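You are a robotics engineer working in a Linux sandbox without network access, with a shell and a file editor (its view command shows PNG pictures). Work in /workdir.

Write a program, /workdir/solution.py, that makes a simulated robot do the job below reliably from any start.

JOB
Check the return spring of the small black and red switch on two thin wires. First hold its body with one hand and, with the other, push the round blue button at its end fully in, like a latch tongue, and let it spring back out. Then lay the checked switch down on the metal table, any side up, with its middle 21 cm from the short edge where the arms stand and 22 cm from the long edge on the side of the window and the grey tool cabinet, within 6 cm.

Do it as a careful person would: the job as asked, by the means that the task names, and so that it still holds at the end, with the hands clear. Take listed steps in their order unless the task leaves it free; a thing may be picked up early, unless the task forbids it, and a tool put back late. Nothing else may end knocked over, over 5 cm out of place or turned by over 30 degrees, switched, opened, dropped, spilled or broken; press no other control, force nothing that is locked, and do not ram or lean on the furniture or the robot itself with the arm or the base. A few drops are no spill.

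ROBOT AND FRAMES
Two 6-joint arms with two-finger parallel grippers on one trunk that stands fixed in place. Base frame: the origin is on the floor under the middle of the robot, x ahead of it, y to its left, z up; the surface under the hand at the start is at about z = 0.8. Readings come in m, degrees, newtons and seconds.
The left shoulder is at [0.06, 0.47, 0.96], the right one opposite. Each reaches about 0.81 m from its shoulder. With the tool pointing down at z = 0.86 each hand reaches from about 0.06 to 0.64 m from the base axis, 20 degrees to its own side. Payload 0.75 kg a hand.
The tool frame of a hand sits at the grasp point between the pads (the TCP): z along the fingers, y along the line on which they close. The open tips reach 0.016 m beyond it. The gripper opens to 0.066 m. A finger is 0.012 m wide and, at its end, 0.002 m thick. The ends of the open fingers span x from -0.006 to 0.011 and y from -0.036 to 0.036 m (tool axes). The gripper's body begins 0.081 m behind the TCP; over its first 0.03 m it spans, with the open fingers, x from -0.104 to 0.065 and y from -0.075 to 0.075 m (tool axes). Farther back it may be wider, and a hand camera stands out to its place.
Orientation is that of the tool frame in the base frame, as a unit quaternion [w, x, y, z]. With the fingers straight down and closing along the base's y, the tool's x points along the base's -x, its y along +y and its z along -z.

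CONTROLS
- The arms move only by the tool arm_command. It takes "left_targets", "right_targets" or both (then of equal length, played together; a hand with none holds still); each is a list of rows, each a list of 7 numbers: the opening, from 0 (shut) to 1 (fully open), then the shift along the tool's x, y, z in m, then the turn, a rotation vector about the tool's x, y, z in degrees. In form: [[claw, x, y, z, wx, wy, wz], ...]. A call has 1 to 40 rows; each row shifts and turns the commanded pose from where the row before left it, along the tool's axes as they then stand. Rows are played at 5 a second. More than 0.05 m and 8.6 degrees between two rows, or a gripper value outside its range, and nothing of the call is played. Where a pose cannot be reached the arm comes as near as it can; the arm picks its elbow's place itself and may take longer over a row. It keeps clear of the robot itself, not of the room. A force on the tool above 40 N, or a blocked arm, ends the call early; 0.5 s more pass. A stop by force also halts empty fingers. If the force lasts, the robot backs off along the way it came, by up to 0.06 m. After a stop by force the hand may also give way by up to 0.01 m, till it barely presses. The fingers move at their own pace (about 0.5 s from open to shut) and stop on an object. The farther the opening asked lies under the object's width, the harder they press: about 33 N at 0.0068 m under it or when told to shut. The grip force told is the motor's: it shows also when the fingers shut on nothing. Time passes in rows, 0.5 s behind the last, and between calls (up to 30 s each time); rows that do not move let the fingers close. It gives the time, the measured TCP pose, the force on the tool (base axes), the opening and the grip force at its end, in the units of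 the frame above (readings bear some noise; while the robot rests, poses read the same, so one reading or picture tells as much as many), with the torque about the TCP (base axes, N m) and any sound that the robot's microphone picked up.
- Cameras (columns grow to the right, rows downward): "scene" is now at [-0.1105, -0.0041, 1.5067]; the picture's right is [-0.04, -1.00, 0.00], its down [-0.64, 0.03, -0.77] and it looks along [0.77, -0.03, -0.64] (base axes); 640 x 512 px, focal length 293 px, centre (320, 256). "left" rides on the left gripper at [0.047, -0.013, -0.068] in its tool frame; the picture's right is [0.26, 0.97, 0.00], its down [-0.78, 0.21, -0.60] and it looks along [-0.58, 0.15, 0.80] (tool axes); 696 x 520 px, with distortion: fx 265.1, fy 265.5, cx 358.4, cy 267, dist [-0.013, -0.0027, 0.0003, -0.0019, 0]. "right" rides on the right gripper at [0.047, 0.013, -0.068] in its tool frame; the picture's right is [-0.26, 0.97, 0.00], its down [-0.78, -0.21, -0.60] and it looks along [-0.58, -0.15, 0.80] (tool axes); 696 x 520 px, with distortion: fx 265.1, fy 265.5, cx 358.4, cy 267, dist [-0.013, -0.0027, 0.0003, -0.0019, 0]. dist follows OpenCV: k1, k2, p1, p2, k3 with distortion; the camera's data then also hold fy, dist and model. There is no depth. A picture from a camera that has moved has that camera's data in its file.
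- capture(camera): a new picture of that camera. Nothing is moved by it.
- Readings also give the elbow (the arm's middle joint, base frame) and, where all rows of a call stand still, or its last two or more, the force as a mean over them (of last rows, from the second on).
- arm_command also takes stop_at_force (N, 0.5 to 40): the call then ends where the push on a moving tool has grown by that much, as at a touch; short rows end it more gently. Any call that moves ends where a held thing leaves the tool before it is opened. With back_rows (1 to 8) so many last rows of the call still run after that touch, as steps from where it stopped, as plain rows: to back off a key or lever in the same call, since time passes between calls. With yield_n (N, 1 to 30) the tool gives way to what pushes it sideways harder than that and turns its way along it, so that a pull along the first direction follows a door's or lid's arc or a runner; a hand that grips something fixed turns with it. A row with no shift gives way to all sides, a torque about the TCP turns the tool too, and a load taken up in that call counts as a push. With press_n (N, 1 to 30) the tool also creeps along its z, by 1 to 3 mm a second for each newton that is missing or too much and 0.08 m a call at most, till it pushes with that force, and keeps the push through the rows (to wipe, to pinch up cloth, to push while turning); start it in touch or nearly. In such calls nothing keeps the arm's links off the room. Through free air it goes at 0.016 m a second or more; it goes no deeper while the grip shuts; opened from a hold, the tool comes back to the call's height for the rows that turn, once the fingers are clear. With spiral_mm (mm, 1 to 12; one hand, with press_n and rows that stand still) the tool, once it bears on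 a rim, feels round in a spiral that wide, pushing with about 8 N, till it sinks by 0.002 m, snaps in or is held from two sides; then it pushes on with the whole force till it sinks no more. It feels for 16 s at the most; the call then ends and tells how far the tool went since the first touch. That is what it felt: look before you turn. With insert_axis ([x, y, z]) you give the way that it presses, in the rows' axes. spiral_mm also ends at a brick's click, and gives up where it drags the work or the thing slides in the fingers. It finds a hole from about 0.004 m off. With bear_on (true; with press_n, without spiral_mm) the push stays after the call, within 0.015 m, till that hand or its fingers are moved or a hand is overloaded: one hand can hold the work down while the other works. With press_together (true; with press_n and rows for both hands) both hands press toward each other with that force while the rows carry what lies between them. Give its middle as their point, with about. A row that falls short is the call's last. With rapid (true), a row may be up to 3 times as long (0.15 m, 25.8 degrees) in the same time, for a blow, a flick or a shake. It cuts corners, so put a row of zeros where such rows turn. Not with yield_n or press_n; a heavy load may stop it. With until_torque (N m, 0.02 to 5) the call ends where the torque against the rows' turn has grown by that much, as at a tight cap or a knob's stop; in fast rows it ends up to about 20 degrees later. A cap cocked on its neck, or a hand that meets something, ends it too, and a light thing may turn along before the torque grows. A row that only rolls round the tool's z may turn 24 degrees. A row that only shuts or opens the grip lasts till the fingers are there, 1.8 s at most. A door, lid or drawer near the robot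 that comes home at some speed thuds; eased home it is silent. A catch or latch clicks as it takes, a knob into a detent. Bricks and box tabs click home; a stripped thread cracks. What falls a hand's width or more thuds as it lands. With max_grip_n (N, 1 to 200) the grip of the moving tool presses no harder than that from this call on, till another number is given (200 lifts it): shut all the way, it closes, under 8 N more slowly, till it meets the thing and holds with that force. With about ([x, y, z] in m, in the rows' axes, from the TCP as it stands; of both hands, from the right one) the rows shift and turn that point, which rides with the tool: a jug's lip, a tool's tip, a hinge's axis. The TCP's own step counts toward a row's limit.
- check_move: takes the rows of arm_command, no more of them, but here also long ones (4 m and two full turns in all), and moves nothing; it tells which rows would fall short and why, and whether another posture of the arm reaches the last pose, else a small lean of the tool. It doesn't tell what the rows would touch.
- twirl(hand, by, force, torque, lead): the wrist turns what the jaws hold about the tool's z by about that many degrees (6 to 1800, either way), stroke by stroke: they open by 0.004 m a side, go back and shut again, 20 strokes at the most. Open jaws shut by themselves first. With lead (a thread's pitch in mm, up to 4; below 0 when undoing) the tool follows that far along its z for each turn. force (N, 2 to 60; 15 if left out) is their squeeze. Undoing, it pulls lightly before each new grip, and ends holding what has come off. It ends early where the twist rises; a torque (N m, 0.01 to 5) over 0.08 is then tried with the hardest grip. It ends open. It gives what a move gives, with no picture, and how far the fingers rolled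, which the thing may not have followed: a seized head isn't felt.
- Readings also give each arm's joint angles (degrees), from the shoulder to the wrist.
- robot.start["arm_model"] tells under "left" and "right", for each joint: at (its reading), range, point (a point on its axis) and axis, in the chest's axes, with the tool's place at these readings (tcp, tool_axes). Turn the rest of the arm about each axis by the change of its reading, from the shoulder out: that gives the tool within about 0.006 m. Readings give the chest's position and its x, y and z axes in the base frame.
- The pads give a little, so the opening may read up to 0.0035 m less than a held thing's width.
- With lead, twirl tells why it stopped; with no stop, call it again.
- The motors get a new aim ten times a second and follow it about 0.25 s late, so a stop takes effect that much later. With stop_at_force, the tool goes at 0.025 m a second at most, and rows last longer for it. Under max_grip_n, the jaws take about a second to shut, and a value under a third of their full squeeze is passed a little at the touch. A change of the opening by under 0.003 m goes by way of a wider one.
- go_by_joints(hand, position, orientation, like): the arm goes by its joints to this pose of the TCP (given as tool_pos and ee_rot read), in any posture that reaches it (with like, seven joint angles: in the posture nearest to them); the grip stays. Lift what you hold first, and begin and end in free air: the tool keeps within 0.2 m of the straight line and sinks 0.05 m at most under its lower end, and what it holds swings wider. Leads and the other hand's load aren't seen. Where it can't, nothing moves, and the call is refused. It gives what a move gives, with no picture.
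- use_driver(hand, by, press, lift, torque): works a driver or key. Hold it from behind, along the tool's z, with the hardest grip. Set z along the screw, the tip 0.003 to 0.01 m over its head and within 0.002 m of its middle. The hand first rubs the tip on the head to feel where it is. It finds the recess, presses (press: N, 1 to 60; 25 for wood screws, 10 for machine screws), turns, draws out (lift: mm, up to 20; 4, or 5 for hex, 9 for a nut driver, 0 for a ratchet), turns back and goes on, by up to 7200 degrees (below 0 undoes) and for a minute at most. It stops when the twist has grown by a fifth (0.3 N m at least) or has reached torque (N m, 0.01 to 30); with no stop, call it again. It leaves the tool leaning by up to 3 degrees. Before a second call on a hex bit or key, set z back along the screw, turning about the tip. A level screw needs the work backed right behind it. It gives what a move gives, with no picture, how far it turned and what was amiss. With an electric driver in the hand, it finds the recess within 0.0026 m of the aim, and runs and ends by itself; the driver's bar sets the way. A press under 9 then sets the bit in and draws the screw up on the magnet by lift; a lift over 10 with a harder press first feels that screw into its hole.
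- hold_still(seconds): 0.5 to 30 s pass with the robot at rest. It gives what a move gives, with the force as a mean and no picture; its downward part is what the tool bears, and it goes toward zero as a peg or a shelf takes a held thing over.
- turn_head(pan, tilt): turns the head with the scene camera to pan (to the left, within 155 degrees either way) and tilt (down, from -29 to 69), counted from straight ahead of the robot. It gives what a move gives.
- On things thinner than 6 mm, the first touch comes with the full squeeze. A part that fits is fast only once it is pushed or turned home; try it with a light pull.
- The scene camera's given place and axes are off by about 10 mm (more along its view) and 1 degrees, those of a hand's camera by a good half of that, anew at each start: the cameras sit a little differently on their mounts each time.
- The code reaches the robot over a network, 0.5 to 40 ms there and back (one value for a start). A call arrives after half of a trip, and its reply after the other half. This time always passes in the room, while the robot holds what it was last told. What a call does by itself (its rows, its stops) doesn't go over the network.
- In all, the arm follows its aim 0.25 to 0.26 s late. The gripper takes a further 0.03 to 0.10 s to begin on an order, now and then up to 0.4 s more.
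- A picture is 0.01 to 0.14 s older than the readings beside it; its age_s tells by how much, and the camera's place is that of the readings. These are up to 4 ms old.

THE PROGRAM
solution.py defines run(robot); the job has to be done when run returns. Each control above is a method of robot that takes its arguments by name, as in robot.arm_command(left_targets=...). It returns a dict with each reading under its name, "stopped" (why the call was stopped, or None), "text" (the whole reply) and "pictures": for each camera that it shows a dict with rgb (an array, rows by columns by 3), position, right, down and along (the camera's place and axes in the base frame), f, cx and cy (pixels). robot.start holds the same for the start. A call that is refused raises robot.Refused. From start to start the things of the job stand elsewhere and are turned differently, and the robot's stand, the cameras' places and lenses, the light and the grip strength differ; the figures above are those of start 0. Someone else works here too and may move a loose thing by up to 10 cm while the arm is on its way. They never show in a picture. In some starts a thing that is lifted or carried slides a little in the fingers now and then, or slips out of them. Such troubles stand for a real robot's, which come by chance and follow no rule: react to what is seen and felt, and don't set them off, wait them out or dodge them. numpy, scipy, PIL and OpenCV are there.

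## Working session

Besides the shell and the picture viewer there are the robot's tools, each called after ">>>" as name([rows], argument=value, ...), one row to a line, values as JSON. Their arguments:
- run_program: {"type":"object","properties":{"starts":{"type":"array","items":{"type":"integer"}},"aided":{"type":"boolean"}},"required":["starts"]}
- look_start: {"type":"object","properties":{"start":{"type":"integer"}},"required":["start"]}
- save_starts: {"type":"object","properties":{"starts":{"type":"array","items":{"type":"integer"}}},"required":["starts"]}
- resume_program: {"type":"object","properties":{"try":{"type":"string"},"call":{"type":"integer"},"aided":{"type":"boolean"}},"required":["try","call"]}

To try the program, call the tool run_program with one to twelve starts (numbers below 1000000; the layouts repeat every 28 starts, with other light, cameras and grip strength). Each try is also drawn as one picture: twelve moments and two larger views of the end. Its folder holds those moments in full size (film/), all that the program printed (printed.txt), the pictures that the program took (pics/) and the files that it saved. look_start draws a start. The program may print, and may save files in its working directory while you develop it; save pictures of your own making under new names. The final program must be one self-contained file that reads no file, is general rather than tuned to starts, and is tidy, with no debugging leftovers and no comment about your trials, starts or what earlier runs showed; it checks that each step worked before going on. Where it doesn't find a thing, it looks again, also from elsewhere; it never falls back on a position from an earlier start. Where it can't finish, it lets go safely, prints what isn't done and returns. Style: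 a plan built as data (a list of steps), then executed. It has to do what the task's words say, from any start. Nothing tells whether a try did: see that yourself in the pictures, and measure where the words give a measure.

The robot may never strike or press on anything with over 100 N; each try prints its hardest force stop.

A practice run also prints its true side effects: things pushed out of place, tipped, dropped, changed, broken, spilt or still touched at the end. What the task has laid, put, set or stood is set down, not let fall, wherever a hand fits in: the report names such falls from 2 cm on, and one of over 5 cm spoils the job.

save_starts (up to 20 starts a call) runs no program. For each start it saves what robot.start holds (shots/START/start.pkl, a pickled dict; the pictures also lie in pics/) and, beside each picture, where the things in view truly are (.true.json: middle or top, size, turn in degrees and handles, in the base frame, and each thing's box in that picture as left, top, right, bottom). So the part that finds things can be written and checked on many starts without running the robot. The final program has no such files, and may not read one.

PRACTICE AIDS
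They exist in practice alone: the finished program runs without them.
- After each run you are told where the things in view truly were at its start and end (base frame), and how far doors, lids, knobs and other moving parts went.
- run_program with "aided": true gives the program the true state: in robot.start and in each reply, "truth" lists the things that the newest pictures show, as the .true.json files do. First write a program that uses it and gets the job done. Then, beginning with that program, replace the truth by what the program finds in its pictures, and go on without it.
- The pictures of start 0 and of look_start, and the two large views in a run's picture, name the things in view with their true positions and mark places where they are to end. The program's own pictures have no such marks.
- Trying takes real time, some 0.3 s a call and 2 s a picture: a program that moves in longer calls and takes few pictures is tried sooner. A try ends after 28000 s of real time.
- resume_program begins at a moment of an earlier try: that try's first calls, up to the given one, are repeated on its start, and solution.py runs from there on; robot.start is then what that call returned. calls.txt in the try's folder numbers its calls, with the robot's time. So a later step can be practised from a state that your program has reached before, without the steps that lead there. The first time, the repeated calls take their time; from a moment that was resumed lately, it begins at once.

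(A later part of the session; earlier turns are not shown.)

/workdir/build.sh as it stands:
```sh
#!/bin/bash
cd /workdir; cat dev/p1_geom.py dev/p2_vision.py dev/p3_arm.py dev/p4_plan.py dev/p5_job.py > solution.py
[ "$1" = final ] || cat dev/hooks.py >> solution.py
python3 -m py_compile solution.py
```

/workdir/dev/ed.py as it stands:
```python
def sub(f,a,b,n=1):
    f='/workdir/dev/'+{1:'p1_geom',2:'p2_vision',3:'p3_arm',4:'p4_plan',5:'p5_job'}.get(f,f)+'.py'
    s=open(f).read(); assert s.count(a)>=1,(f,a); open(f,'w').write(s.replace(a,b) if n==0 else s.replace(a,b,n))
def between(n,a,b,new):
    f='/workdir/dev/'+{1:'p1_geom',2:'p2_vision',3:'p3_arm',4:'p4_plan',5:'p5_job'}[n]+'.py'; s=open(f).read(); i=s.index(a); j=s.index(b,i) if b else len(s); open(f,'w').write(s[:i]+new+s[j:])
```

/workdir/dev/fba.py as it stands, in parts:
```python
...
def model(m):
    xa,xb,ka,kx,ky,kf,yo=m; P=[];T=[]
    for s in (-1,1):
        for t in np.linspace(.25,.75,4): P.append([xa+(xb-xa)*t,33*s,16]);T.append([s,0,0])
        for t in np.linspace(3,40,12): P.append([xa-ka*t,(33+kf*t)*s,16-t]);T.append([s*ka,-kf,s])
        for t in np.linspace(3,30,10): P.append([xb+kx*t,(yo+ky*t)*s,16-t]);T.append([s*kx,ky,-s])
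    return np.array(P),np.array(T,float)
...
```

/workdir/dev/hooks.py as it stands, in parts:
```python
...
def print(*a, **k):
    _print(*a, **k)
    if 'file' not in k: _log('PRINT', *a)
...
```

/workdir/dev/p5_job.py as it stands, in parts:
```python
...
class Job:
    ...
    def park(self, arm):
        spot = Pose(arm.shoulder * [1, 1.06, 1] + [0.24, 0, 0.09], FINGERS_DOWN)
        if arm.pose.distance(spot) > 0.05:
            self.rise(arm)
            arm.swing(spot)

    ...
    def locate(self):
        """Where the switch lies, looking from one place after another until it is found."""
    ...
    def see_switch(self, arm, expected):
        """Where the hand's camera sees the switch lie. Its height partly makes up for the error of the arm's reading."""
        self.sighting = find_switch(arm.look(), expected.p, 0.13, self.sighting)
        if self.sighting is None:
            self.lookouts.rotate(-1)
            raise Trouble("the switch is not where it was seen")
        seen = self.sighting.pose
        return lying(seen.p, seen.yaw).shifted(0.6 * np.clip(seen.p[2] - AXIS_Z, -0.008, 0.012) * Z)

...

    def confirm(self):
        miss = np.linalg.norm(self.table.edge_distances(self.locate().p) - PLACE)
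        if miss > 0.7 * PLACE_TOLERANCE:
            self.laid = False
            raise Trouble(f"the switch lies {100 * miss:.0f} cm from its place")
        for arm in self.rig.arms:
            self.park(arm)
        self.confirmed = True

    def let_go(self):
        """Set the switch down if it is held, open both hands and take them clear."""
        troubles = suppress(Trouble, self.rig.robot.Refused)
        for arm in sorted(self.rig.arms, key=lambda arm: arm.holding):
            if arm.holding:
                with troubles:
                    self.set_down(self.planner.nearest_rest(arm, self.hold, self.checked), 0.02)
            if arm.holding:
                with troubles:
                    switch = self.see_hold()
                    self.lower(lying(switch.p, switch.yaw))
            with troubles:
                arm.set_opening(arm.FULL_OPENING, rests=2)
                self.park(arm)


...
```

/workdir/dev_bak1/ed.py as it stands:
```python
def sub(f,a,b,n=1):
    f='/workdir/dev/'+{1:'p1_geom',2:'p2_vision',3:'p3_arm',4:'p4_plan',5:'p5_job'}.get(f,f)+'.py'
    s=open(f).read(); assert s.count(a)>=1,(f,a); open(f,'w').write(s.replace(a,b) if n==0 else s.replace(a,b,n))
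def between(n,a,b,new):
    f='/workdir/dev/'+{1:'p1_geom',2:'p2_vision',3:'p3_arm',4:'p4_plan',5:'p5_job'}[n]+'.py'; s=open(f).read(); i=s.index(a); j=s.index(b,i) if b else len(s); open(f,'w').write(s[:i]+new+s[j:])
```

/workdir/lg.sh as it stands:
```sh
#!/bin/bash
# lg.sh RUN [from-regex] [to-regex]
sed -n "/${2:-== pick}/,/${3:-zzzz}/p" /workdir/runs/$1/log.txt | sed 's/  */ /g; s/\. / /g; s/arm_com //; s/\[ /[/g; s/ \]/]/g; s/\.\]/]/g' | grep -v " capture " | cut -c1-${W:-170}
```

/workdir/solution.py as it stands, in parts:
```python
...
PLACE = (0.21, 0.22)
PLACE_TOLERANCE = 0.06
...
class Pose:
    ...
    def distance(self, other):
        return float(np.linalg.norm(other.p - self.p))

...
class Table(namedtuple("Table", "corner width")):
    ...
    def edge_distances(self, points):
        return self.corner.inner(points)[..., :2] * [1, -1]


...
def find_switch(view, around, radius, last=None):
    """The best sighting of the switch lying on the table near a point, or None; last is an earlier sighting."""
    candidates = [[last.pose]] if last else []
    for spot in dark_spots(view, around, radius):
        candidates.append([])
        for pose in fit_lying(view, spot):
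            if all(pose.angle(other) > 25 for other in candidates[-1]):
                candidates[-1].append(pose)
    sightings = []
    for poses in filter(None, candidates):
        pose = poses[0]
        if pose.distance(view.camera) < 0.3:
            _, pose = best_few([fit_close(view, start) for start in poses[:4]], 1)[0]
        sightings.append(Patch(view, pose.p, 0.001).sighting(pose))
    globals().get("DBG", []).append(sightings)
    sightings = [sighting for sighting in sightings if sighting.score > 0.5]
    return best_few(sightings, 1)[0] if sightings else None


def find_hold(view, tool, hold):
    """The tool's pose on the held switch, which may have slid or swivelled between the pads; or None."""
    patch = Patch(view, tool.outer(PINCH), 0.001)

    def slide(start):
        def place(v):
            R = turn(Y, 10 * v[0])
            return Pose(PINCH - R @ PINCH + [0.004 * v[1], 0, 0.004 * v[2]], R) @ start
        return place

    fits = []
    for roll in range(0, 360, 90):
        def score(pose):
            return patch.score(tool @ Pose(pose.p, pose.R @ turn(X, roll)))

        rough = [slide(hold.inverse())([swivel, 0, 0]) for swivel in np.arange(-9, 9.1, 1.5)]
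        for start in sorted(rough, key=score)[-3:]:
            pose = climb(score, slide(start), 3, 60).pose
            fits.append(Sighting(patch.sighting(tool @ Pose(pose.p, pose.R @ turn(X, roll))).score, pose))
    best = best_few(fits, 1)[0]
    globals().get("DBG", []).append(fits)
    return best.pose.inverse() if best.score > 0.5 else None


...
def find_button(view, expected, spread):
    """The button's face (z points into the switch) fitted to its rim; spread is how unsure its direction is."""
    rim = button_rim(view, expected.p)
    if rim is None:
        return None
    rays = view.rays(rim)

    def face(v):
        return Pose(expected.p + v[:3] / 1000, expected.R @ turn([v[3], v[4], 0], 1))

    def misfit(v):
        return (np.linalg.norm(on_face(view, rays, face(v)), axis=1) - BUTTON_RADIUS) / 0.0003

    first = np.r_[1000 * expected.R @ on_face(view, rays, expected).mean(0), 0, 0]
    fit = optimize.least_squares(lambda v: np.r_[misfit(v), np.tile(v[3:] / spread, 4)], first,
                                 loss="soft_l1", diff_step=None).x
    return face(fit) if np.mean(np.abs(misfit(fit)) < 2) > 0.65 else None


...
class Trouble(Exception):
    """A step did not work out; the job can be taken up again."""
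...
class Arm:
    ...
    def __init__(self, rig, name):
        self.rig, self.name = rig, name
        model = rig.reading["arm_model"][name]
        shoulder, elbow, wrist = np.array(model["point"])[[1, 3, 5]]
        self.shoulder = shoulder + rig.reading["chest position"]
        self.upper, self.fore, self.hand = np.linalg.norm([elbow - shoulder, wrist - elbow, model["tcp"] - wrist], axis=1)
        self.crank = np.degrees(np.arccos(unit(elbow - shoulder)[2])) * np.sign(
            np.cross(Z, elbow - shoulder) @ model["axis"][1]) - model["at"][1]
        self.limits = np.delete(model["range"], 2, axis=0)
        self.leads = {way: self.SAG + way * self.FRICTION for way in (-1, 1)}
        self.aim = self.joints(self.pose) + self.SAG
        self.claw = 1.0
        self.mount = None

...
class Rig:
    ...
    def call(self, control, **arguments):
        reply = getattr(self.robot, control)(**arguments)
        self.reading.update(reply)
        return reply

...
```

>>> run_program(starts=[1,2,4,5,7,9,10,11,13,15,16,17], aided=true)

```text
start 1: the program ran to its end; ended at 81 s after 63 calls; force stops 0; side effects: none; picture: runs/014_start1/film.png
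truly, at the start (base frame, m): panel push button middle [0.58, 0.027, 0.817], turned 24.0 degrees; aluminium plate top [0.4, -0.1, 0.8], turned 90.0 degrees; slim felt pen middle [0.336, 0.068, 0.806], turned 37.0 degrees; felt pen cap middle [0.371, 0.023, 0.806], turned 37.0 degrees; paper slip middle [0.374, -0.127, 0.8], its own corners [[0.407, -0.17, 0.8], [0.4, -0.08, 0.8], [0.34, -0.085, 0.8], [0.347, -0.174, 0.8]], 100% lying open; button wire middle [0.528, -0.039, 0.807]; button wire middle [0.563, -0.046, 0.821]; screwdriver middle [0.327, -0.447, 0.808], turned -54.0 degrees; pendant cable middle [0.521, -0.171, 0.729]; ruler middle [0.5, -0.38, 0.801], turned -180.0 degrees
truly, at the end (base frame, m): panel push button middle [0.476, -0.015, 0.817], turned 106.0 degrees; blue button middle [0.467, 0.02, 0.816], slid to -0.0 (shut 0.0, open 0.004); aluminium plate top [0.4, -0.1, 0.8], turned 90.0 degrees; screwdriver middle [0.327, -0.447, 0.808], turned -54.0 degrees; ruler middle [0.5, -0.38, 0.801], turned -180.0 degrees; paper slip middle [0.374, -0.127, 0.8], its own corners [[0.407, -0.17, 0.8], [0.4, -0.08, 0.8], [0.34, -0.085, 0.8], [0.347, -0.174, 0.8]], 100% lying open
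truly, parts that move: emergency stop button slides from 0 (shut) to 5 (open) mm: 0 at the start, 0 to 0 on the way, 0 at the end; pendant run key slides from 0 (shut) to 2 (open) mm: -0 at the start, -0 to -0 on the way, -0 at the end; blue button slides from 0 (shut) to 4 (open) mm: -0 at the start, -0 to 4 on the way, -0 at the end
Done: the button went fully in and sprang back, and the switch lies at its place.

start 2: the program ran to its end; ended at 82 s after 60 calls; force stops 0; side effects: none; picture: runs/014_start2/film.png
truly, at the start (base frame, m): panel push button middle [0.582, 0.175, 0.818], turned 45.0 degrees; aluminium plate top [0.4, 0.05, 0.8], turned 90.0 degrees; screwdriver middle [0.327, -0.297, 0.808], turned -54.0 degrees; paper slip middle [0.373, 0.022, 0.8], its own corners [[0.407, -0.02, 0.8], [0.4, 0.069, 0.8], [0.34, 0.065, 0.8], [0.347, -0.025, 0.8]], 100% lying open; ruler middle [0.5, -0.23, 0.801], turned 180.0 degrees; pendant cable middle [0.521, -0.022, 0.729]; felt pen cap middle [0.371, 0.173, 0.806], turned 37.0 degrees; button wire middle [0.527, 0.101, 0.808]; button wire middle [0.594, 0.103, 0.805]; slim felt pen middle [0.336, 0.218, 0.806], turned 37.0 degrees
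truly, at the end (base frame, m): panel push button middle [0.488, 0.123, 0.818], turned 149.0 degrees; blue button middle [0.458, 0.143, 0.815], slid to -0.0 (shut 0.0, open 0.004); aluminium plate top [0.4, 0.05, 0.8], turned 90.0 degrees; screwdriver middle [0.327, -0.297, 0.808], turned -54.0 degrees; slim felt pen middle [0.336, 0.218, 0.806], turned 37.0 degrees; ruler middle [0.5, -0.23, 0.801], turned 180.0 degrees; felt pen cap middle [0.371, 0.173, 0.806], turned 37.0 degrees
truly, parts that move: emergency stop button slides from 0 (shut) to 5 (open) mm: 0 at the start, 0 to 0 on the way, 0 at the end; pendant minus key slides from 0 (shut) to 2 (open) mm: -0 at the start, -0 to -0 on the way, -0 at the end; blue button slides from 0 (shut) to 4 (open) mm: -0 at the start, -0 to 4 on the way, -0 at the end
Done: the button went fully in and sprang back, and the switch lies at its place.

start 4: the program ran to its end; ended at 106 s after 78 calls; force stops 1, the hardest at 40 N; side effects: none; picture: runs/014_start4/film.png
truly, at the start (base frame, m): panel push button middle [0.593, -0.053, 0.817], turned -174.0 degrees; blue button middle [0.557, -0.055, 0.816], slid to -0.0 (shut 0.0, open 0.004); aluminium plate top [0.4, 0.1, 0.8], turned 90.0 degrees; paper slip middle [0.373, 0.073, 0.8], its own corners [[0.407, 0.03, 0.8], [0.4, 0.12, 0.8], [0.34, 0.115, 0.8], [0.347, 0.026, 0.8]], 100% lying open; screwdriver middle [0.327, -0.247, 0.808], turned -54.0 degrees; felt pen cap middle [0.371, 0.223, 0.806], turned 37.0 degrees; slim felt pen middle [0.336, 0.268, 0.806], turned 37.0 degrees; ruler middle [0.5, -0.18, 0.801], turned -180.0 degrees; pendant cable middle [0.521, 0.029, 0.729]; button wire middle [0.599, 0.02,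 0.817]; button wire middle [0.618, 0.034, 0.807]; folded cardboard strip middle [0.759, -0.191, 0.852], turned 93.0 degrees
truly, at the end (base frame, m): panel push button middle [0.485, 0.192, 0.817], turned 117.0 degrees; blue button middle [0.47, 0.225, 0.816], slid to -0.0 (shut 0.0, open 0.004); aluminium plate top [0.4, 0.1, 0.8], turned 90.0 degrees; slim felt pen middle [0.336, 0.268, 0.806], turned 37.0 degrees; screwdriver middle [0.327, -0.247, 0.808], turned -54.0 degrees; felt pen cap middle [0.371, 0.223, 0.806], turned 37.0 degrees; ruler middle [0.5, -0.18, 0.801], turned -180.0 degrees
truly, parts that move: blue button slides from 0 (shut) to 4 (open) mm: -0 at the start, -0 to 4 on the way, -0 at the end
Done: the button went fully in and sprang back, and the switch lies at its place.

start 5: the program ran to its end; ended at 104 s after 73 calls; force stops 0; side effects: none; picture: runs/014_start5/film.png
truly, at the start (base frame, m): panel push button middle [0.619, -0.131, 0.817], turned -13.0 degrees; aluminium plate top [0.4, 0.0, 0.8], turned 90.0 degrees; felt pen cap middle [0.371, 0.123, 0.806], turned 37.0 degrees; slim felt pen middle [0.336, 0.168, 0.806], turned 37.0 degrees; paper slip middle [0.373, -0.027, 0.8], its own corners [[0.407, -0.07, 0.8], [0.4, 0.02, 0.8], [0.34, 0.015, 0.8], [0.347, -0.074, 0.8]], 100% lying open; screwdriver middle [0.327, -0.347, 0.808], turned -54.0 degrees; ruler middle [0.5, -0.28, 0.801], turned -180.0 degrees; button wire middle [0.574, -0.045, 0.809]; button wire middle [0.594, -0.06, 0.807]; pendant cable middle [0.521, -0.071, 0.729]; folded cardboard strip middle [0.759, -0.291, 0.852], turned 93.0 degrees
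truly, at the end (base frame, m): panel push button middle [0.493, 0.077, 0.817], turned 154.0 degrees; blue button middle [0.461, 0.095, 0.816], slid to -0.0 (shut 0.0, open 0.004); aluminium plate top [0.4, 0.0, 0.8], turned 90.0 degrees; screwdriver middle [0.327, -0.347, 0.808], turned -54.0 degrees; ruler middle [0.5, -0.28, 0.801], turned -180.0 degrees; slim felt pen middle [0.336, 0.168, 0.806], turned 37.0 degrees
truly, parts that move: blue button slides from 0 (shut) to 4 (open) mm: -0 at the start, -0 to 4 on the way, -0 at the end
Done: the button went fully in and sprang back, and the switch lies at its place.

start 7: the program ran to its end; ended at 85 s after 66 calls; force stops 0; side effects: none; picture: runs/014_start7/film.png
truly, at the start (base frame, m): panel push button middle [0.66, -0.215, 0.818], turned 51.0 degrees; aluminium plate top [0.4, -0.1, 0.8], turned 90.0 degrees; slim felt pen middle [0.336, 0.068, 0.806], turned 37.0 degrees; felt pen cap middle [0.371, 0.023, 0.806], turned 37.0 degrees; paper slip middle [0.373, -0.128, 0.8], its own corners [[0.407, -0.17, 0.8], [0.4, -0.081, 0.8], [0.34, -0.085, 0.8], [0.347, -0.175, 0.8]], 100% lying open; screwdriver middle [0.327, -0.447, 0.808], turned -54.0 degrees; ruler middle [0.5, -0.38, 0.801], turned 180.0 degrees; button wire middle [0.6, -0.167, 0.812]; button wire middle [0.609, -0.182, 0.807]; pendant cable middle [0.521, -0.172, 0.729]
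truly, at the end (base frame, m): panel push button middle [0.491, -0.028, 0.817], turned 107.0 degrees; blue button middle [0.482, 0.006, 0.816], slid to -0.0 (shut 0.0, open 0.004); aluminium plate top [0.4, -0.1, 0.8], turned 90.0 degrees; screwdriver middle [0.327, -0.447, 0.808], turned -54.0 degrees; ruler middle [0.5, -0.38, 0.801], turned 180.0 degrees; paper slip middle [0.373, -0.128, 0.8], its own corners [[0.407, -0.17, 0.8], [0.4, -0.081, 0.8], [0.34, -0.085, 0.8], [0.347, -0.175, 0.8]], 100% lying open
truly, parts that move: blue button slides from 0 (shut) to 4 (open) mm: -0 at the start, -0 to 4 on the way, -0 at the end
Done: the button went fully in and sprang back, and the switch lies at its place.

start 9: the program ran to its end; ended at 103 s after 79 calls; force stops 0; side effects: none; picture: runs/014_start9/film.png
truly, at the start (base frame, m): panel push button middle [0.409, 0.072, 0.817], turned -112.0 degrees; blue button middle [0.394, 0.039, 0.817], slid to -0.0 (shut 0.0, open 0.004); aluminium plate top [0.4, 0.1, 0.8], turned 90.0 degrees; felt pen cap middle [0.371, 0.223, 0.806], turned 37.0 degrees; slim felt pen middle [0.336, 0.268, 0.806], turned 37.0 degrees; paper slip middle [0.376, 0.081, 0.8], its own corners [[0.394, 0.03, 0.8], [0.415, 0.118, 0.8], [0.357, 0.132, 0.8], [0.336, 0.045, 0.8]], 100% lying open; screwdriver middle [0.327, -0.247, 0.808], turned -54.0 degrees; button wire middle [0.496, 0.123, 0.806]; button wire middle [0.493, 0.107, 0.805]; ruler middle [0.5, -0.18, 0.801], turned 180.0 degrees; pendant cable middle [0.521, 0.028, 0.729]
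truly, at the end (base frame, m): panel push button middle [0.485, 0.185, 0.817], turned 134.0 degrees; blue button middle [0.461, 0.212, 0.816], slid to -0.0 (shut 0.0, open 0.004); aluminium plate top [0.4, 0.1, 0.8], turned 90.0 degrees; slim felt pen middle [0.336, 0.268, 0.806], turned 37.0 degrees; screwdriver middle [0.327, -0.247, 0.808], turned -54.0 degrees; felt pen cap middle [0.371, 0.223, 0.806], turned 37.0 degrees
truly, parts that move: blue button slides from 0 (shut) to 4 (open) mm: -0 at the start, -0 to 4 on the way, -0 at the end
Could not see it lie there with the hands clear: the switch lies 6 cm from its place.
Done: the button went fully in and sprang back, and the switch lies at its place.

start 10: the program ran to its end; ended at 78 s after 62 calls; force stops 0; side effects: none; picture: runs/014_start10/film.png
truly, at the start (base frame, m): panel push button middle [0.528, -0.027, 0.817], turned -98.0 degrees; blue button middle [0.521, -0.063, 0.816], slid to -0.0 (shut 0.0, open 0.004); aluminium plate top [0.4, 0.05, 0.8], turned 90.0 degrees; screwdriver middle [0.327, -0.297, 0.808], turned -54.0 degrees; felt pen cap middle [0.371, 0.173, 0.806], turned 37.0 degrees; slim felt pen middle [0.336, 0.218, 0.806], turned 37.0 degrees; paper slip middle [0.373, 0.022, 0.8], its own corners [[0.407, -0.02, 0.8], [0.4, 0.069, 0.8], [0.34, 0.065, 0.8], [0.347, -0.025, 0.8]], 100% lying open; ruler middle [0.5, -0.23, 0.801], turned 180.0 degrees; button wire middle [0.551, 0.06, 0.807]; button wire middle [0.57, 0.053, 0.812]; pendant cable middle [0.522, -0.022, 0.729]
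truly, at the end (base frame, m): panel push button middle [0.495, 0.138, 0.817], turned -138.0 degrees; aluminium plate top [0.4, 0.05, 0.8], turned 90.0 degrees; screwdriver middle [0.327, -0.297, 0.808], turned -54.0 degrees; slim felt pen middle [0.336, 0.218, 0.806], turned 37.0 degrees; felt pen cap middle [0.371, 0.173, 0.806], turned 37.0 degrees; ruler middle [0.5, -0.23, 0.801], turned 180.0 degrees
truly, parts that move: blue button slides from 0 (shut) to 4 (open) mm: -0 at the start, -0 to 4 on the way, -0 at the end
Done: the button went fully in and sprang back, and the switch lies at its place.

start 11: the program ran to its end; ended at 79 s after 63 calls; force stops 0; side effects: none; picture: runs/014_start11/film.png
truly, at the start (base frame, m): panel push button middle [0.472, 0.062, 0.817], turned -159.0 degrees; blue button middle [0.438, 0.05, 0.816], slid to -0.0 (shut 0.0, open 0.004); aluminium plate top [0.4, 0.1, 0.8], turned 90.0 degrees; screwdriver middle [0.327, -0.247, 0.808], turned -54.0 degrees; paper slip middle [0.373, 0.072, 0.8], its own corners [[0.407, 0.03, 0.8], [0.4, 0.119, 0.8], [0.34, 0.115, 0.8], [0.347, 0.025, 0.8]], 100% lying open; ruler middle [0.5, -0.18, 0.801], turned 180.0 degrees; felt pen cap middle [0.371, 0.223, 0.806], turned 37.0 degrees; slim felt pen middle [0.336, 0.268, 0.806], turned 37.0 degrees; button wire middle [0.538, 0.112, 0.807]; pendant cable middle [0.521, 0.028, 0.729]; button wire middle [0.554, 0.118, 0.804]; folded cardboard strip middle [0.759, -0.191, 0.852], turned 93.0 degrees
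truly, at the end (base frame, m): panel push button middle [0.464, 0.181, 0.817], turned 152.0 degrees; blue button middle [0.433, 0.199, 0.816], slid to -0.0 (shut 0.0, open 0.004); aluminium plate top [0.4, 0.1, 0.8], turned 90.0 degrees; slim felt pen middle [0.336, 0.268, 0.806], turned 37.0 degrees; screwdriver middle [0.327, -0.247, 0.808], turned -54.0 degrees; felt pen cap middle [0.371, 0.223, 0.806], turned 37.0 degrees; ruler middle [0.5, -0.18, 0.801], turned 180.0 degrees
truly, parts that move: blue button slides from 0 (shut) to 4 (open) mm: -0 at the start, -0 to 4 on the way, -0 at the end
Done: the button went fully in and sprang back, and the switch lies at its place.

start 13: the program ran to its end; ended at 104 s after 76 calls; force stops 0; side effects: none; picture: runs/014_start13/film.png
truly, at the start (base frame, m): panel push button middle [0.582, -0.096, 0.817], turned -79.0 degrees; aluminium plate top [0.4, 0.05, 0.8], turned 90.0 degrees; screwdriver middle [0.327, -0.297, 0.808], turned -54.0 degrees; ruler middle [0.5, -0.23, 0.801], turned -180.0 degrees; paper slip middle [0.373, 0.023, 0.8], its own corners [[0.407, -0.02, 0.8], [0.4, 0.07, 0.8], [0.34, 0.065, 0.8], [0.347, -0.024, 0.8]], 100% lying open; felt pen cap middle [0.371, 0.173, 0.806], turned 37.0 degrees; slim felt pen middle [0.336, 0.218, 0.806], turned 37.0 degrees; button wire middle [0.591, 0.003, 0.806]; button wire middle [0.583, 0.016, 0.808]; pendant cable middle [0.521, -0.021, 0.729]; folded cardboard strip middle [0.759, -0.241, 0.852], turned 93.0 degrees
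truly, at the end (base frame, m): panel push button middle [0.484, 0.129, 0.817], turned 83.0 degrees; aluminium plate top [0.4, 0.05, 0.8], turned 90.0 degrees; screwdriver middle [0.327, -0.297, 0.808], turned -54.0 degrees; slim felt pen middle [0.336, 0.218, 0.806], turned 37.0 degrees; ruler middle [0.5, -0.23, 0.801], turned -180.0 degrees; felt pen cap middle [0.371, 0.173, 0.806], turned 37.0 degrees
truly, parts that move: blue button slides from 0 (shut) to 4 (open) mm: -0 at the start, -0 to 4 on the way, -0 at the end
Done: the button went fully in and sprang back, and the switch lies at its place.

start 15: the program ran to its end; ended at 113 s after 86 calls; force stops 2, the hardest at 40 N; side effects: none; picture: runs/014_start15/film.png
truly, at the start (base frame, m): panel push button middle [0.665, 0.075, 0.817], turned 27.0 degrees; aluminium plate top [0.4, 0.0, 0.8], turned 90.0 degrees; screwdriver middle [0.327, -0.347, 0.808], turned -54.0 degrees; paper slip middle [0.373, -0.028, 0.8], its own corners [[0.407, -0.07, 0.8], [0.4, 0.019, 0.8], [0.34, 0.015, 0.8], [0.347, -0.075, 0.8]], 100% lying open; ruler middle [0.5, -0.28, 0.801], turned 180.0 degrees; pendant cable middle [0.52, -0.071, 0.729]; felt pen cap middle [0.371, 0.123, 0.806], turned 37.0 degrees; slim felt pen middle [0.336, 0.168, 0.806], turned 37.0 degrees; folded cardboard strip middle [0.759, -0.291, 0.852], turned 93.0 degrees
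truly, at the end (base frame, m): panel push button middle [0.505, 0.055, 0.818], turned -136.0 degrees; aluminium plate top [0.4, 0.0, 0.8], turned 90.0 degrees; screwdriver middle [0.327, -0.347, 0.808], turned -54.0 degrees; ruler middle [0.5, -0.28, 0.801], turned 180.0 degrees; slim felt pen middle [0.336, 0.168, 0.806], turned 37.0 degrees
truly, parts that move: emergency stop button slides from 0 (shut) to 5 (open) mm: 0 at the start, 0 to 0 on the way, 0 at the end; pendant minus key slides from 0 (shut) to 2 (open) mm: -0 at the start, -0 to -0 on the way, -0 at the end; pendant run key slides from 0 (shut) to 2 (open) mm: -0 at the start, -0 to -0 on the way, -0 at the end; blue button slides from 0 (shut) to 4 (open) mm: -0 at the start, -0 to 4 on the way, -0 at the end
Done: the button went fully in and sprang back, and the switch lies at its place.

start 16: the program ran to its end; ended at 130 s after 97 calls; force stops 1, the hardest at 40 N; side effects: none; picture: runs/014_start16/film.png
truly, at the start (base frame, m): panel push button middle [0.612, -0.154, 0.818], turned -104.0 degrees; aluminium plate top [0.4, 0.0, 0.8], turned 90.0 degrees; felt pen cap middle [0.371, 0.123, 0.806], turned 37.0 degrees; slim felt pen middle [0.336, 0.168, 0.806], turned 37.0 degrees; paper slip middle [0.373, -0.027, 0.8], its own corners [[0.407, -0.07, 0.8], [0.4, 0.02, 0.8], [0.34, 0.015, 0.8], [0.347, -0.074, 0.8]], 100% lying open; button wire middle [0.579, -0.055, 0.814]; screwdriver middle [0.327, -0.347, 0.808], turned -54.0 degrees; button wire middle [0.584, -0.075, 0.811]; pendant cable middle [0.519, -0.07, 0.729]; ruler middle [0.5, -0.28, 0.801], turned -180.0 degrees
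truly, at the end (base frame, m): panel push button middle [0.488, 0.076, 0.818], turned 162.0 degrees; blue button middle [0.454, 0.087, 0.814], slid to -0.0 (shut 0.0, open 0.004); aluminium plate top [0.4, 0.0, 0.8], turned 90.0 degrees; screwdriver middle [0.327, -0.347, 0.808], turned -54.0 degrees; ruler middle [0.5, -0.28, 0.801], turned -180.0 degrees; slim felt pen middle [0.336, 0.168, 0.806], turned 37.0 degrees
truly, parts that move: blue button slides from 0 (shut) to 4 (open) mm: -0 at the start, -0 to 4 on the way, -0 at the end
Could not see it lie there with the hands clear: the switch lies 5 cm from its place.
Done: the button went fully in and sprang back, and the switch lies at its place.

start 17: the program ran to its end; ended at 102 s after 75 calls; force stops 0; side effects: none; picture: runs/014_start17/film.png
truly, at the start (base frame, m): panel push button middle [0.636, -0.013, 0.817], turned -67.0 degrees; aluminium plate top [0.4, 0.15, 0.8], turned 90.0 degrees; screwdriver middle [0.327, -0.197, 0.808], turned -54.0 degrees; paper slip middle [0.373, 0.122, 0.8], its own corners [[0.407, 0.08, 0.8], [0.4, 0.169, 0.8], [0.34, 0.165, 0.8], [0.347, 0.075, 0.8]], 100% lying open; felt pen cap middle [0.371, 0.273, 0.806], turned 37.0 degrees; ruler middle [0.5, -0.13, 0.801], turned 180.0 degrees; slim felt pen middle [0.336, 0.318, 0.806], turned 37.0 degrees; button wire middle [0.588, 0.096, 0.813]; button wire middle [0.597, 0.088, 0.817]; pendant cable middle [0.519, 0.079, 0.729]
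truly, at the end (base frame, m): panel push button middle [0.486, 0.233, 0.817], turned 155.0 degrees; blue button middle [0.453, 0.247, 0.817], slid to -0.0 (shut 0.0, open 0.004); aluminium plate top [0.4, 0.15, 0.8], turned 90.0 degrees; slim felt pen middle [0.336, 0.318, 0.806], turned 37.0 degrees; felt pen cap middle [0.371, 0.273, 0.806], turned 37.0 degrees; screwdriver middle [0.327, -0.197, 0.808], turned -54.0 degrees
truly, parts that move: blue button slides from 0 (shut) to 4 (open) mm: -0 at the start, -0 to 4 on the way, -0 at the end
Done: the button went fully in and sprang back, and the switch lies at its place.
```

```bash
cd /workdir && for s in 4 9 10 15 16; do ./st.sh 014_start$s; done; for s in 9 15 16; do echo "-- $s"; W=150 ./lg.sh 014_start$s "== set_down" "== let_go" | grep -v "err \[\|find_button\|button_depth" | tac | sed '/== set_down/q' | tac | head -22; done
```

```text
--- 014_start4
1.24(z+0) 
  fetch 82000L175 right f0 l-36 r-5 s-0 c0.5/1.0 b -84/2.4>-195/0.2 1.60(z+1) 1.66(z+1) 1.64(z+1) H(-2,2,9)l1 STOP@37:r 1.26(z+0) 
  check 82000L175 left f1 l-0 r10 s-0 c0.5/1.5 b -182/0.0>-218/0.1>-167/0.3 1.57(z-6) 1.67(z-3) H(0,-0,4)l-2 d0.3 d0.0 PUSH <click@63> d0.3 H(-1,-0,2)l-0 1.20(z+0) Fmax 35
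--- 014_start9
1.14(z+0) 
  check 90000L167 left f1 l10 r0 s-0 c0.0/0.4 b 121/1.4>142/0.0>164/0.1 1.63(z-6) 1.65(z-5) H(-2,-2,3)l2 d0.0 d0.1 PUSH <click@46> d0.3 H(-0,1,1)l2 1.18(z+0) TROUBLE 1.18(z+0) 
  place 90000L167 left f1 l-0 r0 s-0 c0.0/0.0 b 176/1.0>179/0.0 1.50(z-6) 1.37(z-4) H(0,-1,-1)l-7 1.21(z+0) Fmax 36
--- 014_start10
1.18(z+0) 
  check 90000L165 left f0 l40 r10 s0 c1.9/3.8 b 157/0.0>141/0.0>88/1.2 1.28(z-1) 1.12(z+0) H(5,-2,-0)l-4 d0.2 d0.0 PUSH <click@46> d0.6 H(1,-0,-1)l-3 H(-0,0,1)l3 1.51(z+0) Fmax 36
--- 014_start15
0.96(z+0) 
  fetch 90000L165 left f1 l44 r-20 s-30 c5.7/7.3 b -170/0.2>-270/0.2 0.85(z+1) 0.82(z+2) 0.81(z+3) H(11,3,16)TAUT-2 H(1,-0,-2)l2 0.64(z+0) 
  check 90000L159 left f1 l30 r10 s-0 c0.8/4.1 b -256/0.1>-236/0.1>-287/2.5 1.45(z+4) 1.45(z+6) H(-2,4,7)l1 d-0.0 d0.3 d1.1 PUSH <click@63> d0.5 H(0,-0,-3)l-1 STOP@73:l H(-0,0,1)l9 STOP@75:l H(-0,-0,-5)TAUT23 H(0,0,0)l2 0.97(z+0) Fmax 32
--- 014_start16
0.77(z+0) 
  fetch 90000L165 right f0 l-28 r0 s-0 c0.2/0.9 b -139/0.8>-255/0.1 1.50(z-4) 1.44(z-3) 1.45(z-1) H(0,-2,9)l2 0.74(z+0) 
  check 90000L165 left f1 l30 r10 s-0 c0.8/3.3 b -245/0.0>-236/0.1>-287/1.8 1.43(z-3) 1.33(z+0) H(-0,-1,12)l-1 d0.4 d0.2 PUSH <click@61> d0.7 H(-2,2,-7)l1 STOP@71:l H(0,0,-10)TAUT12 H(-0,0,-5)l4 0.80(z+0) TROUBLE 0.82(z+0) 
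  place 90000L152 left f1 l-20 r10 s-10 c0.9/1.2 b -263/0.2>-197/0.1 1.54(z-0) 1.50(z+1) H(0,4,8)l1 0.99(z+0) Fmax 35
-- 9
== set_down
== carry
 72 94.8 left n13 [479.5 183.9 853.2] F[-18 12 -0] o35.2 T[478, 188, 848] 134 1 B-0.0
 # find_hold moved [0.2 -0 -1.1] swivel -1 now [477.5 185.9 844.5] yaw 135 pitch 2 roll 0 true [478 188 848] tilt 1 (0.2s)
 # sweep 0 lag -7 to [484.1 182.6 852] yaw 135 pitch 0 roll 0 len [99 168 168 232 232] b180 90000L167
== lower
 74 96.7 left n6 [485.9 180.9 822.5] F[-0 -1 11] o35.2 T[484, 185, 817] 134 0 B-0.0
 75 98.7 left n2 [486.1 180.4 822.8] F[-6 3 -1] o65.9 T[485, 185, 817] 134 0 B-0.0
 76 101.0 left n9 [486.9 181.1 959.5] F[-0 1 -9] o65.9 T[485, 185, 817] 134 0 B-0.0
 77 102.8 go_by_j left n0 [303 497.6 1044.6] F[13 0 4] o65.9 T[485, 185, 817] 134 0 B-0.0
 # find_switch 1.21 [486.1 187.3 817] yaw 135 pitch 0 roll 0 (0.3s)
PRINT Done: the button went fully in and sprang back, and the switch lies at its place.
-- 15
== set_down
== carry
 71 97.0 left n15 [511.5 59.8 853] F[-26 13 0] o33.2 T[507, 54, 846] -121 94 B-0.0
 # find_hold moved [0.5 0 -0.1] swivel -3 now [506.3 51 851.8] yaw -120 pitch 2 roll 0 true [507 54 846] tilt 94 (0.2s)
 # sweep 0 lag -1 to [509.1 51.7 852] yaw -120 pitch 0 roll 0 len [134 150 123 180 152] b-284 90000L160
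 73 98.8 left n6 [506.9 61.4 859] F[-28 15 -0] o33.2 STOP row 6 (left hand): 40 N T[502, 56, 852] -121 92 B-0.0
 # find_hold moved [-0.4 -0 0.3] swivel 1 now [502 52.9 857.8] yaw -120 pitch 0 roll 2 true [502 56 852] tilt 92 (0.2s)
 # sweep 0 lag 9 to [498.8 62.6 852] yaw -120 pitch 0 roll 0 len [139 156 130 186 159] b-284 90000L162
 75 100.3 left n6 [505.7 62.3 866.3] F[-25 13 -2] o33.2 STOP row 4 (left hand): 40 N T[501, 57, 860] -122 90 B-0.0
 # find_hold moved [-0.5 0 -0.3] swivel -5 now [501.1 54.2 865] yaw -120 pitch 6 roll 3 true [501 57 859] tilt 90 (0.2s)
 # sweep 23 lag 23 to [488.5 73.5 852] yaw -120 pitch 0 roll 0 len [141 160 135 191 165] b-281 90000L147
 77 102.3 left n6 [509.3 63.1 858.5] F[-26 16 -2] o33.2 T[505, 59, 852] -122 92 B-0.0
 # find_hold moved [0.2 -0 0.4] swivel 0 now [504.6 55.1 856.7] yaw -120 pitch -0 roll 0 true [505 59 852] tilt 92 (0.2s)
 # sweep 0 lag 2 to [504.1 57 852] yaw -120 pitch 0 roll 0 len [140 156 129 184 157] b-286 90000L148
== lower
 79 104.4 left n7 [511.2 63.3 827.5] F[-16 8 4] o33.2 T[507, 59, 821] -121 92 B-0.0
 80 105.5 left n3 [513.6 63.1 829.2] F[24 -15 -1] o33.2 T[509, 59, 822] -121 91 B-0.0
 81 106.9 left n4 [512.9 60.8 824.6] F[24 -13 13] o33.2 T[508, 56, 818] -120 91 B-0.0
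 82 108.0 left n2 [511.5 62.9 821.9] F[21 -10 13] o64.4 T[505, 55, 818] -136 89 B-0.0
 83 110.1 left n9 [515.7 80 937] F[-6 3 -4] o66.0 T[505, 55, 818] -136 89 B-0.0
 84 112.8 go_by_j left n0 [302.2 497 1044.9] F[12 -0 6] o66.0 T[505, 55, 818] -136 89 B-0.0
 # find_switch 0.97 [507.8 50 817] yaw -140 pitch 0 roll -90 (0.3s)
-- 16
== set_down
== carry
 90 123.2 left n16 [491.9 74.5 860.4] F[19 -19 -4] o33.3 T[489, 74, 853] 154 91 B-0.0
 # find_hold moved [0.2 0 3.6] swivel 8 now [489.5 75.9 851.9] yaw 150 pitch -7 roll -0 true [489 74 853] tilt 91 (0.2s)
 # sweep 0 lag 1 to [488.5 76.5 852] yaw 150 pitch 0 roll 0 len [101 167 158 227 220] b-198 90000L152
== lower
 92 125.1 left n6 [492.9 72.9 827.1] F[-19 16 4] o33.3 T[489, 73, 820] 154 91 B-0.0
 93 126.2 left n2 [491.6 74.5 821.3] F[-18 17 0] o66.0 T[488, 76, 818] 162 87 B-0.0
 94 128.3 left n8 [488.1 77.8 957.4] F[-19 18 -8] o66.0 T[488, 76, 818] 162 87 B-0.0
 95 130.4 go_by_j left n0 [303.3 498.2 1045.7] F[12 1 4] o66.0 T[488, 76, 818] 162 87 B-0.0
 # find_switch 0.99 [496.2 73.6 817] yaw 167 pitch 0 roll -90 (0.3s)
PRINT Done: the button went fully in and sprang back, and the switch lies at its place.
```

```bash
cd /workdir && W=150 ./lg.sh 014_start9 "== set_down" "== pick" | grep -v "err \[\|find_button\|button_depth" | head -16; W=150 ./lg.sh 014_start4 "== set_down" "== pick" | grep -v "err \[\|find_button\|button_depth" | head -14
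```

```text
== set_down
== carry
 54 70.7 left n18 [488.4 178 858.8] F[24 -15 -6] o34.8 T[484, 183, 854] 148 5 B-0.0
 # find_hold moved [-0.5 0 1.1] swivel 1 now [484.1 180.5 849.5] yaw 150 pitch -2 roll -0 true [484 183 854] tilt 5 (0.2s)
 # sweep 0 lag 2 to [484.1 182.6 852] yaw 150 pitch 0 roll 0 len [96 165 158 226 220] b165 90000L167
== lower
 56 72.6 left n6 [487.2 177.1 823.5] F[10 -8 8] o34.8 T[482, 182, 819] 149 4 B-0.0
 57 73.8 left n2 [485.7 178 819] F[-11 7 2] o65.9 T[456, 205, 831] 144 31 B-0.0
 58 75.9 left n8 [491.7 174.4 960.2] F[-23 16 -6] o65.9 T[430, 222, 821] 135 11 B-0.0
 59 78.5 go_by_j left n0 [301.7 498 1044.7] F[13 1 7] o65.9 T[434, 216, 817] 140 0 B-0.0
 # find_switch 1.18 [436.2 218 817] yaw 142 pitch 0 roll 0 (0.3s)
PRINT Could not see it lie there with the hands clear: the switch lies 6 cm from its place.
== let_go
 61 79.7 left n2 [301.3 498.2 1044.4] F[12 1 6] o65.9 T[434, 216, 817] 140 0 B-0.0
 62 80.7 right n2 [300.8 -498.1 1044.8] F[5 -0 0] o65.9 T[434, 216, 817] 140 0 B-0.0
== pick
== set_down
== carry
 32 43.7 right n20 [484.8 68.4 859.5] F[-18 -28 -1] o34.9 T[497, 63, 852] -148 4
 # find_hold moved [-1.8 -0 1.6] swivel 9 now [491.4 73.1 854.4] yaw -145 pitch -9 roll -0 true [497 63 852] tilt 4 (0.2s)
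 # sweep 0 lag 1 to [490.6 71.4 852] yaw -145 pitch 0 roll 0 len [72 131 123 189 183] b-198 82000L175
== lower
 34 45.6 right n6 [485.8 68.2 829.8] F[-20 -28 4] o34.9 T[496, 63, 822] -148 8
 35 46.8 right n3 [487.7 70.1 827.7] F[-10 -12 9] o34.6 T[497, 65, 820] -149 3
 36 48.3 right n2 [487.9 70 828.3] F[-9 -13 -0] o65.6 T[501, 60, 818] -145 5
 37 49.4 right n9 [481.2 63.7 833.4] F[-20 -28 0] o65.6 STOP row 4 (right hand): 40 N T[501, 60, 818] -145 5
 38 52.4 right n12 [476.8 59.8 971.1] F[-8 -12 -1] o65.6 T[501, 60, 818] -145 5
== pick
== set_down
== carry
```

```bash
cd /workdir && ls runs/014_start9/film runs/014_start9/pics | grep -v json | tr '\n' ' '; sed -n 54,60p runs/014_start9/calls.txt | cut -c1-200; python3 - <<'E'
from PIL import Image
import glob
fs=sorted(glob.glob('/workdir/runs/014_start9/pics/*_left.png'))
print(fs)
ims=[Image.open(f).convert('RGB').resize((464,347)) for f in fs[-7:-1]]
s=Image.new('RGB',(1392,694))
for i,m in enumerate(ims): s.paste(m,((i%3)*464,(i//3)*347))
s.save('/workdir/v/a.png')
E
```

```text
runs/014_start9/film: 00_0s.png 01_6s.png 02_19s.png 03_25s.png 04_33s.png 05_46s.png 06_57s.png 07_71s.png 08_78s.png 09_88s.png 10_101s.png 11_103s.png  runs/014_start9/pics: 000_left.png 000_right.png 000_scene.png 006_scene.png 010_left.png 011_scene.png 019_right.png 020_scene.png 023_scene.png 024_scene.png 027_left.png 030_left.png 036_left.png 039_right.png 042_right.png 044_right.png 050_right.png 058_right.png 065_left.png 071_scene.png 074_scene.png 077_left.png 080_left.png 086_left.png 092_scene.png 54 70.7 s arm_command
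55 70.7 s capture
56 72.6 s arm_command
57 73.8 s arm_command
58 75.9 s arm_command
59 78.5 s go_by_joints
60 78.5 s capture
['/workdir/runs/014_start9/pics/000_left.png', '/workdir/runs/014_start9/pics/010_left.png', '/workdir/runs/014_start9/pics/027_left.png', '/workdir/runs/014_start9/pics/030_left.png', '/workdir/runs/014_start9/pics/036_left.png', '/workdir/runs/014_start9/pics/065_left.png', '/workdir/runs/014_start9/pics/077_left.png', '/workdir/runs/014_start9/pics/080_left.png', '/workdir/runs/014_start9/pics/086_left.png']
```

View /workdir/v/a.png

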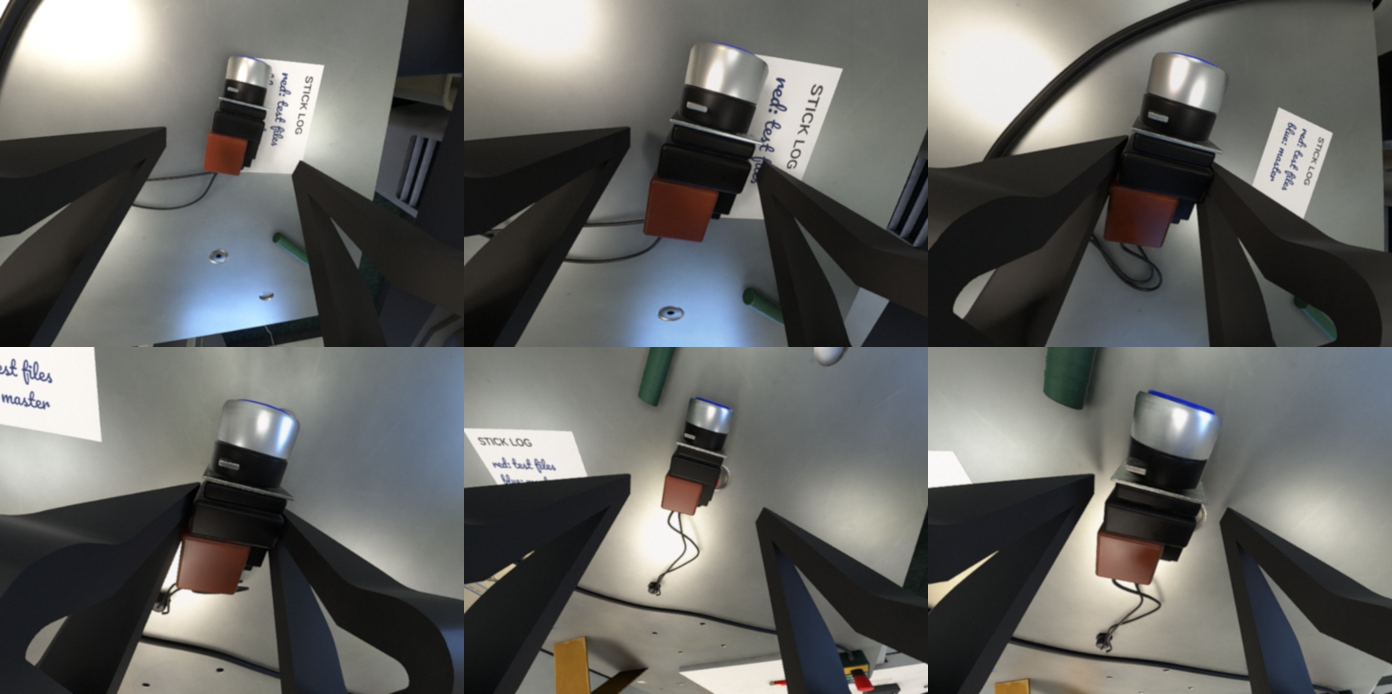

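```bash
cd /workdir && python3 - <<'E'
import glob,re,numpy as np
for f in sorted(glob.glob('runs/0[01]*/log.txt')):
    if f<'runs/008': continue
    L=open(f).read().split('\n')
    idx=[i for i,l in enumerate(L) if l.startswith('== lower')] or [i for i,l in enumerate(L) if l.startswith('== set_down')]
    for n,i in enumerate(idx):
        P=[];op=False;pre=None
        for l in L[i+1:]:
            m=re.search(r'^ *\d+ (\S+) .* T\[(-?\d+), (-?\d+), (\d+)\]',l)
            o=re.search(r' o(\d+\.\d)',l)
            if l.startswith('== carry') and op or l.startswith('== pick') and len(P)>2: break
            if not m: continue
            if o and float(o[1])>60: op=True
            if op: P.append([float(x) for x in m.groups()])
            else: pre=[float(x) for x in m.groups()]
        if len(P)>1 and pre:
            P=np.array([pre]+P); d=np.linalg.norm(np.diff(P[:,1:],axis=0),axis=1)
            if d[0]>12 or d[1:].sum()>6: print(f.split('/')[1],n+1,'of',len(idx),np.round(d[:6]))
E
```

```text
008_start3 1 of 3 [35. 30. 19.  4.  2.  0.]
008_start3 3 of 3 [14.  0.  0.]
009_start13 1 of 3 [27. 16. 28.  0.  0.  0.]
010_start3 2 of 9 [15.  0.  0.  0.]
010_start3 3 of 9 [85. 15.  8.  2.]
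010_start3 4 of 9 [14.  1.  1.  0.  0.  0.]
010_start31 1 of 7 [26.  6.  0.  0.  0.  0.]
011_start3 1 of 3 [ 5. 17. 15. 10. 16. 40.]
011_start3 2 of 3 [10. 12.  6. 21. 19. 18.]
011_start31 1 of 3 [12. 12. 31. 43. 10. 44.]
011_start31 2 of 3 [14.  0.  0.  0.  0.  0.]
011_start59 1 of 2 [ 3. 20. 12. 19. 13. 56.]
011_start59 2 of 2 [16.  1.  0.]
012_start3 1 of 7 [10.  4. 10.  0.  0.  0.]
012_start3 3 of 7 [15.  0.  0.  0.]
012_start31 1 of 4 [5. 7. 5. 0. 0. 0.]
012_start31 2 of 4 [15. 18. 10.  0.  0.]
012_start31 3 of 4 [ 20. 114.  63.   1.   3.]
012_start31 4 of 4 [14.  0.  0.]
012_start59 1 of 6 [15.  6.  0.  0.  0.  0.]
012_start59 2 of 6 [12. 25.  0.]
012_start59 3 of 6 [12. 25.  0.]
012_start59 4 of 6 [13. 51.  5.  5.  0.  3.]
012_start59 5 of 6 [34. 22.  0.  0.  0.  0.]
013_start3 1 of 4 [11. 23. 23. 24. 16. 50.]
013_start3 2 of 4 [ 7.  5. 26. 88.  7. 43.]
013_start31 1 of 4 [ 7. 11. 25. 21. 18. 47.]
013_start59 1 of 2 [13.  8. 11.  4.  0.  0.]
014_start11 1 of 1 [20. 10.  0.]
014_start13 1 of 2 [20.  1.  0.  0.  0.  0.]
014_start9 1 of 2 [37. 33.  8.  0.  0.]
```

```bash
cd /workdir/dev && grep -n "def confirm" -A12 p5_job.py && python3 - <<'E'
from ed import *
between(5,'    def confirm(self):','    def let_go(self):','''    def confirm(self):
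        """See that the switch lies at its place and stays there; its springy wires may shift it once it is let go."""
        before = self.locate()
        self.rig.call("hold_still", seconds=2)
        switch = self.locate()
        miss = np.linalg.norm(self.table.edge_distances(switch.p) - PLACE)
        still = switch.distance(before) < 0.012
        self.laid = still and miss < 0.7 * PLACE_TOLERANCE
        if not self.laid:
            raise Trouble(f"the switch lies {100 * miss:.0f} cm from its place" if still else "the switch still moves")
        for arm in self.rig.arms:
            self.park(arm)
        self.confirmed = True

''')
sub(2,'    globals().get("DBG", []).append(sightings)\n','')
sub(2,'    globals().get("DBG", []).append(fits)\n','')
sub(3,'''        self.upper, self.fore, self.hand = np.linalg.norm([elbow - shoulder, wrist - elbow, model["tcp"] - wrist], axis=1)
''','''        links = [elbow - shoulder, wrist - elbow, model["tcp"] - wrist]
        self.upper, self.fore, self.hand = np.linalg.norm(links, axis=1)
''')
sub(5,"Where the hand's camera sees the switch lie. Its height partly makes up for the error of the arm's reading.","Where the hand's camera sees the switch lie. Its height partly makes up for the arm's reading error.")
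sub(2,'''first,
                                 loss="soft_l1", diff_step=None).x''','''first, loss="soft_l1").x''')
E
cd ..; ./build.sh final; awk 'length>120{print FILENAME": "FNR": "length}' solution.py; wc -l solution.py; python3 -m pyflakes solution.py 2>&1 | head; ./build.sh
```

```text
300:    def confirm(self):
301-        miss = np.linalg.norm(self.table.edge_distances(self.locate().p) - PLACE)
302-        if miss > 0.7 * PLACE_TOLERANCE:
303-            self.laid = False
304-            raise Trouble(f"the switch lies {100 * miss:.0f} cm from its place")
305-        for arm in self.rig.arms:
306-            self.park(arm)
307-        self.confirmed = True
308-
309-    def let_go(self):
310-        """Set the switch down if it is held, open both hands and take them clear."""
311-        troubles = suppress(Trouble, self.rig.robot.Refused)
312-        for arm in sorted(self.rig.arms, key=lambda arm: arm.holding):
1406 solution.py
python3.13: No module named pyflakes
```

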